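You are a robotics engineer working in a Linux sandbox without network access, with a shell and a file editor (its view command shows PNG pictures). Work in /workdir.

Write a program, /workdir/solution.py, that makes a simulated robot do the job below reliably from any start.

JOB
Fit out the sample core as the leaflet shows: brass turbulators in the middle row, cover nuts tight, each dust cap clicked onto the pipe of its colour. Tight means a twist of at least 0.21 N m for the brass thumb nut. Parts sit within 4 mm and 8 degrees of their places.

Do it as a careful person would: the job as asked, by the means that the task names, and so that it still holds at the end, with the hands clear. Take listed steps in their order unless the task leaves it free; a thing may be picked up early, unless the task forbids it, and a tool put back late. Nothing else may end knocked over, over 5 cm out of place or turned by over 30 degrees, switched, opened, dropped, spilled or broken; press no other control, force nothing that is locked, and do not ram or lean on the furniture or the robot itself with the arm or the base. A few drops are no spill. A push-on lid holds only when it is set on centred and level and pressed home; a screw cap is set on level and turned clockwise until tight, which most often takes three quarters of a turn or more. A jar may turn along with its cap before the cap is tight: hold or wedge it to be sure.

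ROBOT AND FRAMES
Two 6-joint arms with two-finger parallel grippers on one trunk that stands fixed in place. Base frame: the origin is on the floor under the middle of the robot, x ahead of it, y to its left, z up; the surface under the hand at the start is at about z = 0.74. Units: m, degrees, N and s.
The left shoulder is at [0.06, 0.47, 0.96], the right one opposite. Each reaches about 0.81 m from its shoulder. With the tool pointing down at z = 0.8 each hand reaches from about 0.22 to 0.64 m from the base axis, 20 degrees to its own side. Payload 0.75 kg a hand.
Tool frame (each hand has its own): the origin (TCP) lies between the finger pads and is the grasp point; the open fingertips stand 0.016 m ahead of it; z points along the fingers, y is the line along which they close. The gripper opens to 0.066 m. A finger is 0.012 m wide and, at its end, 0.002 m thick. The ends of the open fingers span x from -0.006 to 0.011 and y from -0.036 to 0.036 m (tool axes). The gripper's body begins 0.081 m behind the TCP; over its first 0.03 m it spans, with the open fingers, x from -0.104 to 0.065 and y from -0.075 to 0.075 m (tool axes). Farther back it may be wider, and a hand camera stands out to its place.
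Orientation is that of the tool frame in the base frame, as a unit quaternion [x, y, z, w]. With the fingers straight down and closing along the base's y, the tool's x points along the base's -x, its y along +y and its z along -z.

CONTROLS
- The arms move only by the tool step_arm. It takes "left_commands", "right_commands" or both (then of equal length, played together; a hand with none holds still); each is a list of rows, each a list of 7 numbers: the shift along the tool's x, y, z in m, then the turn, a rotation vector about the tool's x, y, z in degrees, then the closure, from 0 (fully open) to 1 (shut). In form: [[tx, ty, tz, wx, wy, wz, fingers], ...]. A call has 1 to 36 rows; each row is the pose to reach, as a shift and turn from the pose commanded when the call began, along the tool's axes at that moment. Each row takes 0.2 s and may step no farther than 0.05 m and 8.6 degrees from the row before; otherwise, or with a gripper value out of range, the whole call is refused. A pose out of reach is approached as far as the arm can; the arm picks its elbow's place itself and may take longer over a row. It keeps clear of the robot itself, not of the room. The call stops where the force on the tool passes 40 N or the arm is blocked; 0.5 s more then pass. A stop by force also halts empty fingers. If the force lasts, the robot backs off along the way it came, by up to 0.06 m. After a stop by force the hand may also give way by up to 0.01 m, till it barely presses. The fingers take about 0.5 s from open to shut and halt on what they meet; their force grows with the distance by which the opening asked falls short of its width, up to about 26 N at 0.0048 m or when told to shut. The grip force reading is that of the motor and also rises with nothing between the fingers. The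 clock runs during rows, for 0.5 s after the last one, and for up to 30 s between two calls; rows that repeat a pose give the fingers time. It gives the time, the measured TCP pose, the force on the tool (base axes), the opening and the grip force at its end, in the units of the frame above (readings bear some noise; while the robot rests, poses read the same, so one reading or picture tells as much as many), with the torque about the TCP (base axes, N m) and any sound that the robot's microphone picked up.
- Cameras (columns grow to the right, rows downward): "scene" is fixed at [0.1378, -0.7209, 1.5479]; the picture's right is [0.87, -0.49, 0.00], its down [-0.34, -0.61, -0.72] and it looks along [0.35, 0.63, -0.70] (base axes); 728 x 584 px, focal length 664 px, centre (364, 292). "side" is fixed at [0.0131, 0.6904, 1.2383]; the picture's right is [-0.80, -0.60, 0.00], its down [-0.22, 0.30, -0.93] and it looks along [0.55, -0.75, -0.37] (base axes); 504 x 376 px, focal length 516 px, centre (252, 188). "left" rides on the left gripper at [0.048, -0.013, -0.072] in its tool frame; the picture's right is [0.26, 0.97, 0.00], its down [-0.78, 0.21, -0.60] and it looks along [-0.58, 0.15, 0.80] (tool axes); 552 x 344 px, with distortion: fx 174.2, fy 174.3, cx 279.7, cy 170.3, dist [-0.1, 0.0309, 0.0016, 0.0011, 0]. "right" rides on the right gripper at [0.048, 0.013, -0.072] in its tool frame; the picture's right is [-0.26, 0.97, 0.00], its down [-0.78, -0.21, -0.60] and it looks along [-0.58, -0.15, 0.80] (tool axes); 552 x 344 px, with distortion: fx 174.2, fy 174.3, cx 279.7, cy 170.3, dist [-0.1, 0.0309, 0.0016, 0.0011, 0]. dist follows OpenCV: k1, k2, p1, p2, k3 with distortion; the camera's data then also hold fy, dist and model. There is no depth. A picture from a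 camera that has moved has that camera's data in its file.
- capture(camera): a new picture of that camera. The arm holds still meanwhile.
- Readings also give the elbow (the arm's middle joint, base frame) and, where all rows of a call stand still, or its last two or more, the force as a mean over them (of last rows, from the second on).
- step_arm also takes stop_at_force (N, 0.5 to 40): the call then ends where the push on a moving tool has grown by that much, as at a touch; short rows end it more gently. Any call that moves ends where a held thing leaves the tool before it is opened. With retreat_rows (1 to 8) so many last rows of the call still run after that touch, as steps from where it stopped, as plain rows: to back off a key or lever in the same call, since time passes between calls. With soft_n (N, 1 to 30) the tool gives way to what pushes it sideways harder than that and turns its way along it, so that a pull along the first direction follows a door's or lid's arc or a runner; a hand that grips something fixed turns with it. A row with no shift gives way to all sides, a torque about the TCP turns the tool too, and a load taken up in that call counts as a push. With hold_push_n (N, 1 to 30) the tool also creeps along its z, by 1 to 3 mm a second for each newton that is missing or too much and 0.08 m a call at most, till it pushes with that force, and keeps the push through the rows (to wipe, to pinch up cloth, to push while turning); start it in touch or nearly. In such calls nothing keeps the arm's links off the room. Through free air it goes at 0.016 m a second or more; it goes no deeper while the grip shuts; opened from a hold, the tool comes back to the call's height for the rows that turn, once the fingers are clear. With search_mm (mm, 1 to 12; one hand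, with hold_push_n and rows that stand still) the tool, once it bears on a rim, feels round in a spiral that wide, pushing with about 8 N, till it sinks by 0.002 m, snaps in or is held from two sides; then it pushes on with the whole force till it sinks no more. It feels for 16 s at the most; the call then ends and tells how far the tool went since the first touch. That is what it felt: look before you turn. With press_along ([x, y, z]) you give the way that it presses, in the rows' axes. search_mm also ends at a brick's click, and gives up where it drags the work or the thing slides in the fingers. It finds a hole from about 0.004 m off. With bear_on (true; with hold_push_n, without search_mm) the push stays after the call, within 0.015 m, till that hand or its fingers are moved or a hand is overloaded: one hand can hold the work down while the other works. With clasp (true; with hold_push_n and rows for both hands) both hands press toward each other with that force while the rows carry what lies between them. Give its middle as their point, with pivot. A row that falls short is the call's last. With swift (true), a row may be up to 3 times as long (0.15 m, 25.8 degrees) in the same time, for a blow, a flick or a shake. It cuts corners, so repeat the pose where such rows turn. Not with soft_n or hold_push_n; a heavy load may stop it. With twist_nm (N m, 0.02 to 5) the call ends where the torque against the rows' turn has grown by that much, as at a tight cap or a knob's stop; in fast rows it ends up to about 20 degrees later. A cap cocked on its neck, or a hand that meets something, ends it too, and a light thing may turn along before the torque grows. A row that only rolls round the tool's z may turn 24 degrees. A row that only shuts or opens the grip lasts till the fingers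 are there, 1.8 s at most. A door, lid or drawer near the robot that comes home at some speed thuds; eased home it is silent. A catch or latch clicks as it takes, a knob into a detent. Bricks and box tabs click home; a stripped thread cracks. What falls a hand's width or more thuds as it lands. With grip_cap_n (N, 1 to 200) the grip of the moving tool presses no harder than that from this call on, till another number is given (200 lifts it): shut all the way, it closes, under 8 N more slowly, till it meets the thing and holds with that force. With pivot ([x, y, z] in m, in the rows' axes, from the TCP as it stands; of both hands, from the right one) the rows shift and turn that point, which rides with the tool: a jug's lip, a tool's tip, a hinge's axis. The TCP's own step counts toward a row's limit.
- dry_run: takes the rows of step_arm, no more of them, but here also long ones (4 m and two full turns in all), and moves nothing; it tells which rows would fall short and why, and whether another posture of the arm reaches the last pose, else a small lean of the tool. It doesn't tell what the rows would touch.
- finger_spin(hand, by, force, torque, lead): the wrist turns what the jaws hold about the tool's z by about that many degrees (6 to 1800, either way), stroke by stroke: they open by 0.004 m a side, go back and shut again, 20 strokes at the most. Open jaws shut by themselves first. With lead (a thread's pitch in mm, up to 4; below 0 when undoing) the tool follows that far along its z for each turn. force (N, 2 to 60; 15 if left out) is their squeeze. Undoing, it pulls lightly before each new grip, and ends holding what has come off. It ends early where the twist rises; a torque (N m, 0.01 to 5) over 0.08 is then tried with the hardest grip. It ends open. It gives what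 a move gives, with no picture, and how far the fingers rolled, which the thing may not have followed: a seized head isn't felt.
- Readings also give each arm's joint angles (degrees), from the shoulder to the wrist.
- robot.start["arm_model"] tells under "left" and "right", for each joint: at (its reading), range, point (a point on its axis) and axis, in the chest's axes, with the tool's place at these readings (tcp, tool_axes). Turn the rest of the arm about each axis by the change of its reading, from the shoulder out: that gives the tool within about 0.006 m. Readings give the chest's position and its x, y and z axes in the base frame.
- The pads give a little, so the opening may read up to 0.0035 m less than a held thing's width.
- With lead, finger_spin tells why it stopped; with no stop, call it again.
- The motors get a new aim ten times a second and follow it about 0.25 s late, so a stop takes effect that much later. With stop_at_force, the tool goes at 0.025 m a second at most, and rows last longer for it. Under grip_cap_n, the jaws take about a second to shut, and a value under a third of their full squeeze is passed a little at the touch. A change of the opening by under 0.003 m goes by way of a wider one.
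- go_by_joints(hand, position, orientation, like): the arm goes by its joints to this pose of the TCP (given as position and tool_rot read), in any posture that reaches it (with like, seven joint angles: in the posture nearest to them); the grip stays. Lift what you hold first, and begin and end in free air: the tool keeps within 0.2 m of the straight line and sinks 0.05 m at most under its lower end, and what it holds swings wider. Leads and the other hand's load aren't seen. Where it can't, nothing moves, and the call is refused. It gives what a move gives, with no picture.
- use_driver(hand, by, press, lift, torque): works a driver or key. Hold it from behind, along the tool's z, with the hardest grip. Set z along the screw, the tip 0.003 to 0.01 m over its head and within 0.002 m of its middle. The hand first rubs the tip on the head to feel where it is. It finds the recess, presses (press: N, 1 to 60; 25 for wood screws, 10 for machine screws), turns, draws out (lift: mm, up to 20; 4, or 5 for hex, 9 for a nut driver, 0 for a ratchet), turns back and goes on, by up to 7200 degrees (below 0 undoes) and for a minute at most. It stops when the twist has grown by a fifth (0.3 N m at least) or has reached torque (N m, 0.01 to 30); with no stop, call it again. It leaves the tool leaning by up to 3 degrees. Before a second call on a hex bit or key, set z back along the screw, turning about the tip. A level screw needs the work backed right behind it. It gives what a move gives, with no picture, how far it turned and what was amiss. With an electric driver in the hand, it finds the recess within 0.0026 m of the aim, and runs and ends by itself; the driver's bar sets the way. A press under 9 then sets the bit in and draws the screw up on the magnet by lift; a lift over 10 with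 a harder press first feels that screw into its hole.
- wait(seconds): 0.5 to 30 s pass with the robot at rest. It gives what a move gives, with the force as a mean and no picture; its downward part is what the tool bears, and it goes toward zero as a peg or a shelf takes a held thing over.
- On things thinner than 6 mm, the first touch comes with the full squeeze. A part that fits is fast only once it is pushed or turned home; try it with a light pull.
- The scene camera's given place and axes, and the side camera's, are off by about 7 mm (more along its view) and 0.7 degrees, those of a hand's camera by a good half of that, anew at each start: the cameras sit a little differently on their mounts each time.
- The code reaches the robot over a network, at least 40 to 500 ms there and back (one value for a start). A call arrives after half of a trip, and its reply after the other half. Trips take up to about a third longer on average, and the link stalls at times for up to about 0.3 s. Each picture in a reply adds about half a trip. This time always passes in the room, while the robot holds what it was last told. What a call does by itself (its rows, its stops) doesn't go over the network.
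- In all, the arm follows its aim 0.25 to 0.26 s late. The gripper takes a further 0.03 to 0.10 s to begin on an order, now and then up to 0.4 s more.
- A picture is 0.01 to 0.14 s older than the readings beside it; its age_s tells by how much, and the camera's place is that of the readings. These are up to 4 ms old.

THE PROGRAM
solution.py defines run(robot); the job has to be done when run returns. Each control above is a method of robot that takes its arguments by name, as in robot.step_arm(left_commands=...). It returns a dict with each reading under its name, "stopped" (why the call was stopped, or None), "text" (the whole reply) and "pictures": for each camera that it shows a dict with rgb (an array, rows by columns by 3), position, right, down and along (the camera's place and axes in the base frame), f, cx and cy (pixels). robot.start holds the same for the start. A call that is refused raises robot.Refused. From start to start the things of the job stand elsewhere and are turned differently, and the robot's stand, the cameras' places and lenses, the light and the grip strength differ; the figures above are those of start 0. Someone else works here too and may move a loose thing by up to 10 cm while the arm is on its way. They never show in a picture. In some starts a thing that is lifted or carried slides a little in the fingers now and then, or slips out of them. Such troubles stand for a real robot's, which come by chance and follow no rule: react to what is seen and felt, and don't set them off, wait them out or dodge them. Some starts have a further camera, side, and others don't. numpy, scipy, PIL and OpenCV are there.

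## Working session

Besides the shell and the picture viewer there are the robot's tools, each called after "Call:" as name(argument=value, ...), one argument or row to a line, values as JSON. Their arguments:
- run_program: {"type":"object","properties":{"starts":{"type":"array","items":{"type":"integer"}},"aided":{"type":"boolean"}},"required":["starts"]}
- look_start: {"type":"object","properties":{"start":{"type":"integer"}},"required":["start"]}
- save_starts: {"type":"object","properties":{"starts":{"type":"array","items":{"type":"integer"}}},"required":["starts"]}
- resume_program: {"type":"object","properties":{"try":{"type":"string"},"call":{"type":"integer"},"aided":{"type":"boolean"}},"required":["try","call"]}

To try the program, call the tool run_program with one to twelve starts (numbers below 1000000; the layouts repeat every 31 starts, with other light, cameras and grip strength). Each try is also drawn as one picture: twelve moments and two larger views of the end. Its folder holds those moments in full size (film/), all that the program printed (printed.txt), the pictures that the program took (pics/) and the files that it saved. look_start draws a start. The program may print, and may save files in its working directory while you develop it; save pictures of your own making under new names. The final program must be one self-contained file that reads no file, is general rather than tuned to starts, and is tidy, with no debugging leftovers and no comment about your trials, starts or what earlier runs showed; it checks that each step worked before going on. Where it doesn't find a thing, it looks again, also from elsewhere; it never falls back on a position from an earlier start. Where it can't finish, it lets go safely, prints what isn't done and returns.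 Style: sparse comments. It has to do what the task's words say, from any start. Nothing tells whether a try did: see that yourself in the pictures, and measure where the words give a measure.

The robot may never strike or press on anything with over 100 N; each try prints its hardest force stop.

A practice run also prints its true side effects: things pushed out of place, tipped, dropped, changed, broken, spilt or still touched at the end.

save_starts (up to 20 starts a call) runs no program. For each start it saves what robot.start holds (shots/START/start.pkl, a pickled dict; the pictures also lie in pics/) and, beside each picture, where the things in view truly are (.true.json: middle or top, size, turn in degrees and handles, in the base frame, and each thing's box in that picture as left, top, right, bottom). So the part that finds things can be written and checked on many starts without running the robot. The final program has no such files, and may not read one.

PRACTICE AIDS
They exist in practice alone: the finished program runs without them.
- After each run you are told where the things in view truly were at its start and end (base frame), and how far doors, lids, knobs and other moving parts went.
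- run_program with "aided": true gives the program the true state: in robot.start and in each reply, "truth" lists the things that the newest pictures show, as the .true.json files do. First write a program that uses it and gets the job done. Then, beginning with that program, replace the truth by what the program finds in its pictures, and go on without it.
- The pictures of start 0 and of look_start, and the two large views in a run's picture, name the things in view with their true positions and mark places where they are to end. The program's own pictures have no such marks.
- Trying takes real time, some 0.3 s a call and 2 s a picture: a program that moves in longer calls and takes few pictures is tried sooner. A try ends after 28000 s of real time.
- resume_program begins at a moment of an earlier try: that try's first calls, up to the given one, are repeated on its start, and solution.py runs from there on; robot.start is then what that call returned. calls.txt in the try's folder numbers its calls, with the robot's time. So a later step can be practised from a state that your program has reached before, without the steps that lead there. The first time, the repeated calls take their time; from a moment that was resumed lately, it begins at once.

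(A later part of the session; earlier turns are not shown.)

```bash
cd /workdir; wc -l src/*.py; cat src/a_geo.py src/b_view.py
```

```text
  108 src/a_geo.py
  289 src/b_view.py
  210 src/c_parts.py
  402 src/d_arm.py
  171 src/e_bench.py
  179 src/f_turb.py
  172 src/g_plates.py
  263 src/h_small.py
 1794 total
"""Fits out the sample core: turbulators, gasket, cover, thumb nuts and dust caps.

The joints are soft and the readings are off, so every grasp and every seating is steered by
the hand's camera: edge models of the parts are fitted to its pictures.
"""
import functools

import cv2
import numpy as np
from scipy.spatial import ConvexHull
from scipy.spatial.transform import Rotation

MM = 1e-3
DEG = np.pi / 180
TURN = 2 * np.pi
X, Y, Z = np.eye(3)


class Trouble(Exception):
    """A step did not work out."""


class Slipped(Trouble):
    """A part has left the fingers, or was not where they closed."""


# ---------------------------------------------------------------- frames

def rot(w):
    return cv2.Rodrigues(np.asarray(w, float))[0]


def rotvec(R):
    return Rotation.from_matrix(R).as_rotvec()


def squared_up(M):
    u, _, v = np.linalg.svd(np.asarray(M, float))
    return u @ v


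def frame(p=(0, 0, 0), R=np.eye(3)):
    T = np.eye(4)
    T[:3, :3], T[:3, 3] = R, p
    return T


def flat(p, yaw=0.0):
    return frame(p, rot(Z * yaw))


def inv(T):
    return frame(-T[:3, :3].T @ T[:3, 3], T[:3, :3].T)


def put(T, P):
    return np.asarray(P, float) @ T[:3, :3].T + T[:3, 3]


def twist(x):
    return frame(x[:3], rot(x[3:]))


def untwist(T):
    return np.r_[T[:3, 3], rotvec(T[:3, :3])]


def shifted(T, d):
    return frame(T[:3, 3] + d, T[:3, :3])


def yaw_of(T):
    return np.arctan2(T[1, 0], T[0, 0])


def levelled(T):
    return flat(T[:3, 3], yaw_of(T))


def tilt_of(T):
    return np.arccos(np.clip(T[2, 2], -1, 1))


def wrap(a, period=2 * np.pi):
    return (a + period / 2) % period - period / 2


def unit(v):
    return v / np.maximum(np.linalg.norm(v, axis=-1, keepdims=True), 1e-12)


def norm(v):
    return float(np.linalg.norm(v))


def heading(a):
    return np.array([np.cos(a), np.sin(a), 0.0])


def leaning(azimuth, lean):
    """Tool axes: fingers down, leaning toward the azimuth, closing level, camera underneath."""
    return rot(Z * azimuth) @ rot(-Y * lean) @ np.diag([-1.0, 1, -1])


def sigmas(shift, turn):
    return np.r_[np.ones(3) * shift, np.ones(3) * turn]


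# ---------------------------------------------------------------- pictures and edge fitting

LIGHT, WARM, GREEN, RED, BLUE, YELLOW, ANY = range(7)
HUES = np.array([[0.3, 0.4, 0.3], [1.0, -0.6, -0.4], [-1.0, 1.0, 0.0], [1.0, -1.0, 0.0],
                 [-0.5, -0.5, 1.0], [0.7, 0.3, -1.0], [0, 0, 0]], np.float32)


def logs(light):
    return np.log(light + 0.006) / 2.2


def fallen(step, hue, fall):
    """How much of the expected fall in hue a step in colour shows."""
    size = np.linalg.norm(step @ HUES[:3].T * np.float32([1, 2, 2]), axis=-1) if np.any(hue == ANY) else 0
    return np.where(hue == ANY, size, np.sum(step * HUES[hue], -1)) / fall


class View:
    """One picture, with its lens and its camera's place: as read, and as best known."""

    def __init__(self, pic):
        self.rgb = np.ascontiguousarray(pic["rgb"])
        self.read = frame(pic["position"], squared_up(np.transpose([pic["right"], pic["down"], pic["along"]])))
        self.pose = self.read
        self.f = np.array([pic["f"], pic.get("fy", pic["f"])], float)
        self.c = np.array([pic["cx"], pic["cy"]], float) - 0.5
        self.dist = np.array(pic.get("dist", np.zeros(5)), float)
        self.size = np.array(self.rgb.shape[1::-1])
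        self.hidden = np.zeros(self.rgb.shape[:2], np.uint8)
        self.light = (self.rgb.astype(np.float32) / 255) ** 2.2
        self.softened = logs(cv2.GaussianBlur(self.light, (0, 0), 0.6))

    def project(self, P):
        z = np.maximum(P[..., 2], 1e-3)
        x, y = np.clip(P[..., 0] / z, -3, 3), np.clip(P[..., 1] / z, -3, 3)
        k1, k2, p1, p2, k3 = self.dist
        r = x * x + y * y
        g = 1 + r * (k1 + r * (k2 + r * k3))
        bent = np.stack([x * g + 2 * p1 * x * y + p2 * (r + 2 * x * x),
                         y * g + p1 * (r + 2 * y * y) + 2 * p2 * x * y], -1)
        return bent * self.f + self.c

    def rays(self, uv):
        K = np.array([[self.f[0], 0, self.c[0]], [0, self.f[1], self.c[1]], [0, 0, 1]])
        uv = np.asarray(uv, float)
        n = cv2.undistortPointsIter(uv.reshape(-1, 1, 2), K, self.dist, None, None, (3, 40, 1e-8))
        return np.concatenate([n.reshape(uv.shape), np.ones(uv.shape[:-1] + (1,))], -1)

    def sees(self, uv, margin=3):
        inside = np.all((uv > margin) & (uv < self.size - 1 - margin), -1)
        i = np.clip(np.rint(uv).astype(int), 0, self.size - 1)
        return inside & (self.hidden[i[..., 1], i[..., 0]] == 0)

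    def hide(self, P, margin=1):
        """Marks as hidden what lies behind the hull of these points (camera frame)."""
        uv = np.clip(self.project(P[P[:, 2] > 2 * MM]), -2000, 2000)
        if len(uv) > 2:
            hull = cv2.convexHull(np.rint(uv * 8).astype(np.int32))
            cv2.fillConvexPoly(self.hidden, hull, 1, shift=3)
            cv2.polylines(self.hidden, [hull], True, 1, 2 * margin + 1, shift=3)

    def sample(self, uv, picture=None):
        m = uv.reshape(len(uv), -1, 2).astype(np.float32)
        got = cv2.remap(self.light if picture is None else picture, m, None, cv2.INTER_LINEAR,
                        borderMode=cv2.BORDER_REPLICATE)
        return got.reshape(uv.shape[:-1] + (3,))

    def plan_view(self, T, half, step):
        """The plane z = 0 of T (in the camera's frame) seen square on; rows run along its x."""
        xs, ys = (np.arange(-h, h + step / 2, step) for h in half)
        grid = np.stack(np.broadcast_arrays(xs[:, None], ys[None, :], 0.0), -1)
        uv = self.project(put(T, grid))
        return self.sample(uv), self.sees(uv, 1), grid


class Edges:
    """Points on a model's outlines, each with its tangent, its outward side and the hue that falls there."""

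    def __init__(self):
        self.parts = []

    def add(self, P, tangent, out, hue, fall, tag=0):
        n = len(P)
        if n:
            self.parts.append(np.column_stack([P, np.broadcast_to(tangent, (n, 3)), np.broadcast_to(out, (n, 3)),
                                               np.full(n, hue), np.full(n, fall), np.full(n, tag)]))

    def line(self, a, b, out, hue, fall, step=5 * MM, tag=0):
        a, b = np.asarray(a, float), np.asarray(b, float)
        n = max(2, int(norm(b - a) / step))
        self.add(a + (np.arange(n)[:, None] + 0.5) / n * (b - a), unit(b - a), out, hue, fall, tag)

    def circle(self, centre, radius, hue, fall, n=20, facing=None, tag=0):
        a = (np.arange(n) + 0.5) * 2 * np.pi / n
        out = np.column_stack([np.cos(a), np.sin(a), np.zeros(n)])
        if facing is not None:
            out = out[out @ unit(facing * (X + Y)) > 0.15]
        self.add(np.asarray(centre) + radius * out, np.cross(Z, out), out, hue, fall, tag)

    def flanks(self, eye, foot, height, radius, hue, fall, step=2 * MM, tag=0):
        """The two sides of an upright cylinder as seen from the eye."""
        to_eye = (eye - foot) * (X + Y)
        if norm(to_eye) > 1.5 * radius:
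            for sign in (-1, 1):
                out = rot(Z * sign * np.arccos(radius / norm(to_eye))) @ unit(to_eye)
                self.line(foot + radius * out, foot + radius * out + height * Z, out, hue, fall, step, tag)

    def drum(self, eye, foot, height, radius, hue, fall, n=36, tag=0):
        """The whole outline of an upright cylinder seen from above."""
        foot = np.asarray(foot, float)
        if norm((eye - foot)[:2]) < radius:
            return self.circle(foot + height * Z, radius, hue, fall, n, tag=tag)
        self.circle(foot + height * Z, radius, hue, fall, n, foot - eye, tag)
        self.circle(foot, radius, hue, fall, n, eye - foot, tag)
        self.flanks(eye, foot, height, radius, hue, fall, tag=tag)

    def slab(self, eye, half, low, high, hue, fall, step=5 * MM, window=False, tag=0):
        """The outline of a flat box, or of a window in one, seen from above."""
        for out, along, d, w in ((X, Y, *half), (-X, Y, *half), (Y, X, *half[::-1]), (-Y, X, *half[::-1])):
            near = (eye @ out > d) != window
            mid = d * out + (low if near else high) * Z
            ends = (w - 2 * MM) * along
            self.line(mid - ends, mid + ends, -out if window else out, hue, fall, step, tag)

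    def done(self):
        e = np.vstack(self.parts)
        self.P, self.tangent, self.out = e[:, :3], e[:, 3:6], e[:, 6:9]
        self.hue, self.fall, self.tag = e[:, 9].astype(int), e[:, 10], e[:, 11].astype(int)
        return self


class Fit:
    """A model's pose in the camera's frame, and how much of its outline was found."""

    def __init__(self, T, found, shown, tag, rms, cov):
        self.T, self.found, self.shown, self.tag, self.rms, self.cov = T, found, shown, tag, rms, cov
        self.count = int(found.sum())
        self.share = self.count / max(int(shown.sum()), 1)


def edges_of(model, T):
    return model(inv(T)[:3, 3]).done()


def find_edges(view, T, e, reach):
    """Looks across each model edge for the nearest fitting step in its hue."""
    P = put(T, e.P)
    uv = view.project(P)
    along = unit(view.project(P + 1e-4 * e.tangent @ T[:3, :3].T) - uv)
    across = np.column_stack([-along[:, 1], along[:, 0]])
    across *= np.sign(np.sum(across * (view.project(P + 1e-4 * e.out @ T[:3, :3].T) - uv), 1))[:, None]
    shown = view.sees(uv) & view.sees(uv + 1.5 * across) & view.sees(uv - 1.5 * across) & (P[:, 2] > 0.01)
    s = np.arange(-np.ceil(reach) - 4, np.ceil(reach) + 4.1, 0.5)
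    line = uv[:, None] + s[:, None] * across[:, None]
    light = sum(view.sample(line + k * along[:, None]) for k in (-0.8, 0, 0.8)) / 3
    c = logs(light)
    drop = np.zeros(c.shape[:2])
    drop[:, 3:-3] = fallen((c[:, :-6] + c[:, 1:-5] + c[:, 2:-4] - c[:, 4:-2] - c[:, 5:-1] - c[:, 6:]) / 3,
                           e.hue[:, None], e.fall[:, None])
    peak = (drop >= np.roll(drop, 1, 1)) & (drop > np.roll(drop, -1, 1)) & (drop > 0.2) & (np.abs(s) < reach + 1)
    merit = np.minimum(drop, 1.0) * np.exp(-0.5 * (s / (0.8 * reach)) ** 2) * peak
    k, rows = merit.argmax(1), np.arange(len(P))
    offset = s[k]
    for _ in range(2):  # the edge lies where the light is halfway between that of its two sides
        mid = np.rint((offset - s[0]) / 0.5).astype(int)
        near = light[rows[:, None], np.clip(mid[:, None] + np.arange(-5, 6), 0, len(s) - 1)]
        a, b = near[:, :2].mean(1), near[:, -2:].mean(1)
        w = np.where(e.hue[:, None] == ANY, unit(logs(a) - logs(b)), HUES[e.hue]) / ((a + b) / 2 + 0.006)
        span = np.sum((a - b) * w, 1)
        part = np.einsum("nsc,nc->ns", near[:, 2:-2] - b[:, None], w) / np.where(abs(span) > 1e-3, span, 1)[:, None]
        offset = np.clip(s[0] + 0.5 * (mid + np.clip(part, 0, 1).sum(1) - 3.5), s[k] - 1.5, s[k] + 1.5)
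    found = shown & (merit[rows, k] > 0) & view.sees(uv + offset[:, None] * across)
    return uv + offset[:, None] * across, across, np.minimum(drop[rows, k], 1.0) * found, shown


def refine(view, model, T, sigma, reaches=(5, 3, 2, 1.5), prior=None):
    """Gauss-Newton fit of a model's pose to the edges in a picture; sigma is how well the prior is known."""
    prior = T if prior is None else prior
    sigma = np.maximum(sigma, 1e-7)
    for reach in reaches:
        e = edges_of(model, T)
        target, across, strength, shown = find_edges(view, T, e, reach)
        for scale in (0.5 * reach, 0.3 * reach, 0.25 * reach):
            uv = view.project(put(T, e.P))
            miss = np.sum((target - uv) * across, 1)
            J = np.column_stack([np.sum((view.project(put(T @ twist(d), e.P)) - uv) * across, 1) / 1e-6
                                 for d in np.eye(6) * 1e-6])
            w = strength / (1 + (miss / scale) ** 2) ** 2 / (0.5 + 0.5 * scale) ** 2
            H = J.T @ (J * w[:, None]) + np.diag(sigma ** -2.0)
            T = T @ twist(np.linalg.solve(H, J.T @ (w * miss) + untwist(inv(T) @ prior) / sigma ** 2))
    miss = np.sum((target - view.project(put(T, e.P))) * across, 1)
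    found = (strength > 0.25) & (np.abs(miss) < 0.9)
    rms = float(np.sqrt(np.mean(miss[found] ** 2))) if found.any() else 9.0
    return Fit(T, found, shown, e.tag, rms, np.linalg.inv(H))


def contrast(view, e, T, moves, gap, pick=slice(None)):
    """How well each of a model's edge points lies on an edge of the picture, for many moves of a pose."""
    P = np.stack([e.P[pick] - gap * e.out[pick], e.P[pick] + gap * e.out[pick]]).reshape(-1, 3)
    R = T[:3, :3] @ Rotation.from_rotvec(moves[:, 3:]).as_matrix()
    Q = P.astype(np.float32) @ R.transpose(0, 2, 1).astype(np.float32) + put(T, moves[:, :3])[:, None]
    uv = view.project(Q).reshape(len(moves), 2, -1, 2)
    value = view.sample(uv, view.softened)
    gain = fallen(value[:, 0] - value[:, 1], e.hue[pick], e.fall[pick])
    gain = np.where(e.hue[pick] == ANY, np.tanh(gain), np.clip(gain, -0.5, 1))
    return np.where(view.sees(uv, 1).all(1), gain, 0.25)


def search(view, model, T, draw, gap=2.5 * MM, count=700, rounds=5):
    """Coarse search: poses drawn about T are bred toward the best contrast across the model's edges."""
    rng = np.random.default_rng(0)
    e = edges_of(model, T)
    uv = view.project(put(T, e.P))
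    pick = np.flatnonzero(np.all((uv > -40) & (uv < view.size + 40), 1))
    if len(pick) < 8:
        return T
    pick = rng.permutation(pick)[:140]
    z = rng.normal(size=(3 * count, draw.shape[1]))
    z[0] = 0
    for k in range(rounds):
        score = contrast(view, e, T, z @ draw.T, gap, pick).sum(1) - 0.5 * np.sum(z * z, 1)
        best = z[np.argsort(-score)[:max(3, 24 >> k)]]
        z = best[rng.integers(len(best), size=count)] + rng.normal(size=(count, z.shape[1])) * 0.3 * 0.62 ** k
        z[:len(best)] = best
    return T @ twist(draw @ best[0])


def match(view, model, T, sigma, gap, count=300):
    """The best pose near T for a model whose edges may have any hue, and how clear its outline is there."""
    T = search(view, model, T, np.diag(sigma), gap, count)
    return T, float(contrast(view, edges_of(model, T), T, np.zeros((1, 6)), gap).mean())


def spread(T, sigma, swing):
    """Columns that span where a thing may appear: its own doubt, and the camera's swinging about the hand."""
    R, p = T[:3, :3], T[:3, 3] - 0.09 * Z
    return np.column_stack([np.diag(sigma)] + [swing * np.r_[R.T @ np.cross(a, p), R.T @ a] for a in np.eye(3)])


def appears(view, model, T, share=0.5):
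    """Where a level thing that is expected at T appears to lie from the arm's present posture."""
    T = inv(view.pose) @ T
    T = search(view, model, T, spread(T, sigmas(2.5 * MM, DEG) * (1, 1, 1, 0.1, 0.1, 1), 0.3 * DEG), 1.5 * MM, 400)
    fit = refine(view, model, T, sigmas(4 * MM, 0.5 * DEG), (3, 2, 1.5))
    return view.pose @ fit.T if fit.count > 60 and fit.share > share else None


def scan(view, model, centre, half, yaws, gap=4 * MM, step=2.5 * MM, keep=4):
    """Slides a flat model over a level patch of the room and gives its likeliest places."""
    pad = int(0.14 / step)
    light, seen, grid = view.plan_view(inv(view.pose) @ frame(centre), np.add(half, pad * step), step)
    hues = logs(cv2.GaussianBlur(light, (0, 0), 0.8)) @ HUES.T
    hues[~seen] = np.nan
    hues = np.ascontiguousarray(hues.transpose(2, 0, 1))
    rows, cols = np.subtract(seen.shape, 2 * pad)
    best, turn = np.full((rows, cols), -1e9), np.zeros((rows, cols))
    for yaw in yaws:
        e = edges_of(model, flat(-Z, yaw))
        pick = np.flatnonzero(np.abs(e.P[:, 2]) < 5 * MM)
        score = np.zeros((rows, cols), np.float32)
        for n in pick[::1 + len(pick) // 110]:
            (a, b), (c, d) = (pad + np.rint(put(flat(0, yaw), e.P[n] + g * e.out[n])[:2] / step).astype(int)
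                              for g in (-gap, gap))
            gain = (hues[e.hue[n], a:a + rows, b:b + cols] - hues[e.hue[n], c:c + rows, d:d + cols]) / e.fall[n]
            score += np.nan_to_num(np.clip(gain, -0.5, 1), nan=0.1)
        turn[score > best] = yaw
        best = np.maximum(best, score)
    places = []
    for _ in range(keep):
        i, j = np.unravel_index(best.argmax(), best.shape)
        places.append(flat(centre + grid[i + pad, j + pad], turn[i, j]))
        best[max(i - 5, 0):i + 6, max(j - 5, 0):j + 6] = -1e9
    return places


def tone(view, P):
    uv = view.project(put(inv(view.pose), P))
    seen = view.sees(uv, 1)
    return np.median(logs(view.sample(uv[seen][None]))[0] @ HUES.T, 0) if seen.mean() > 0.4 else None


def spots(view, hue, centre, half, keep=8):
    """Where a level patch of the room shows small spots of a hue."""
    light, seen, grid = view.plan_view(inv(view.pose) @ frame(centre), half, 2 * MM)
    value = logs(light) @ HUES[hue]
    value = np.where(seen, value - np.median(value[seen] if seen.any() else 0), 0).astype(np.float32)
    score = cv2.GaussianBlur(value, (0, 0), 3) - cv2.GaussianBlur(value, (0, 0), 9)
    peaks = np.argwhere((score == cv2.dilate(score, np.ones((9, 9)))) & (score > 0.08))
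    return [centre + grid[i, j] for i, j in sorted(peaks, key=lambda peak: -score[tuple(peak)])[:keep]]
```

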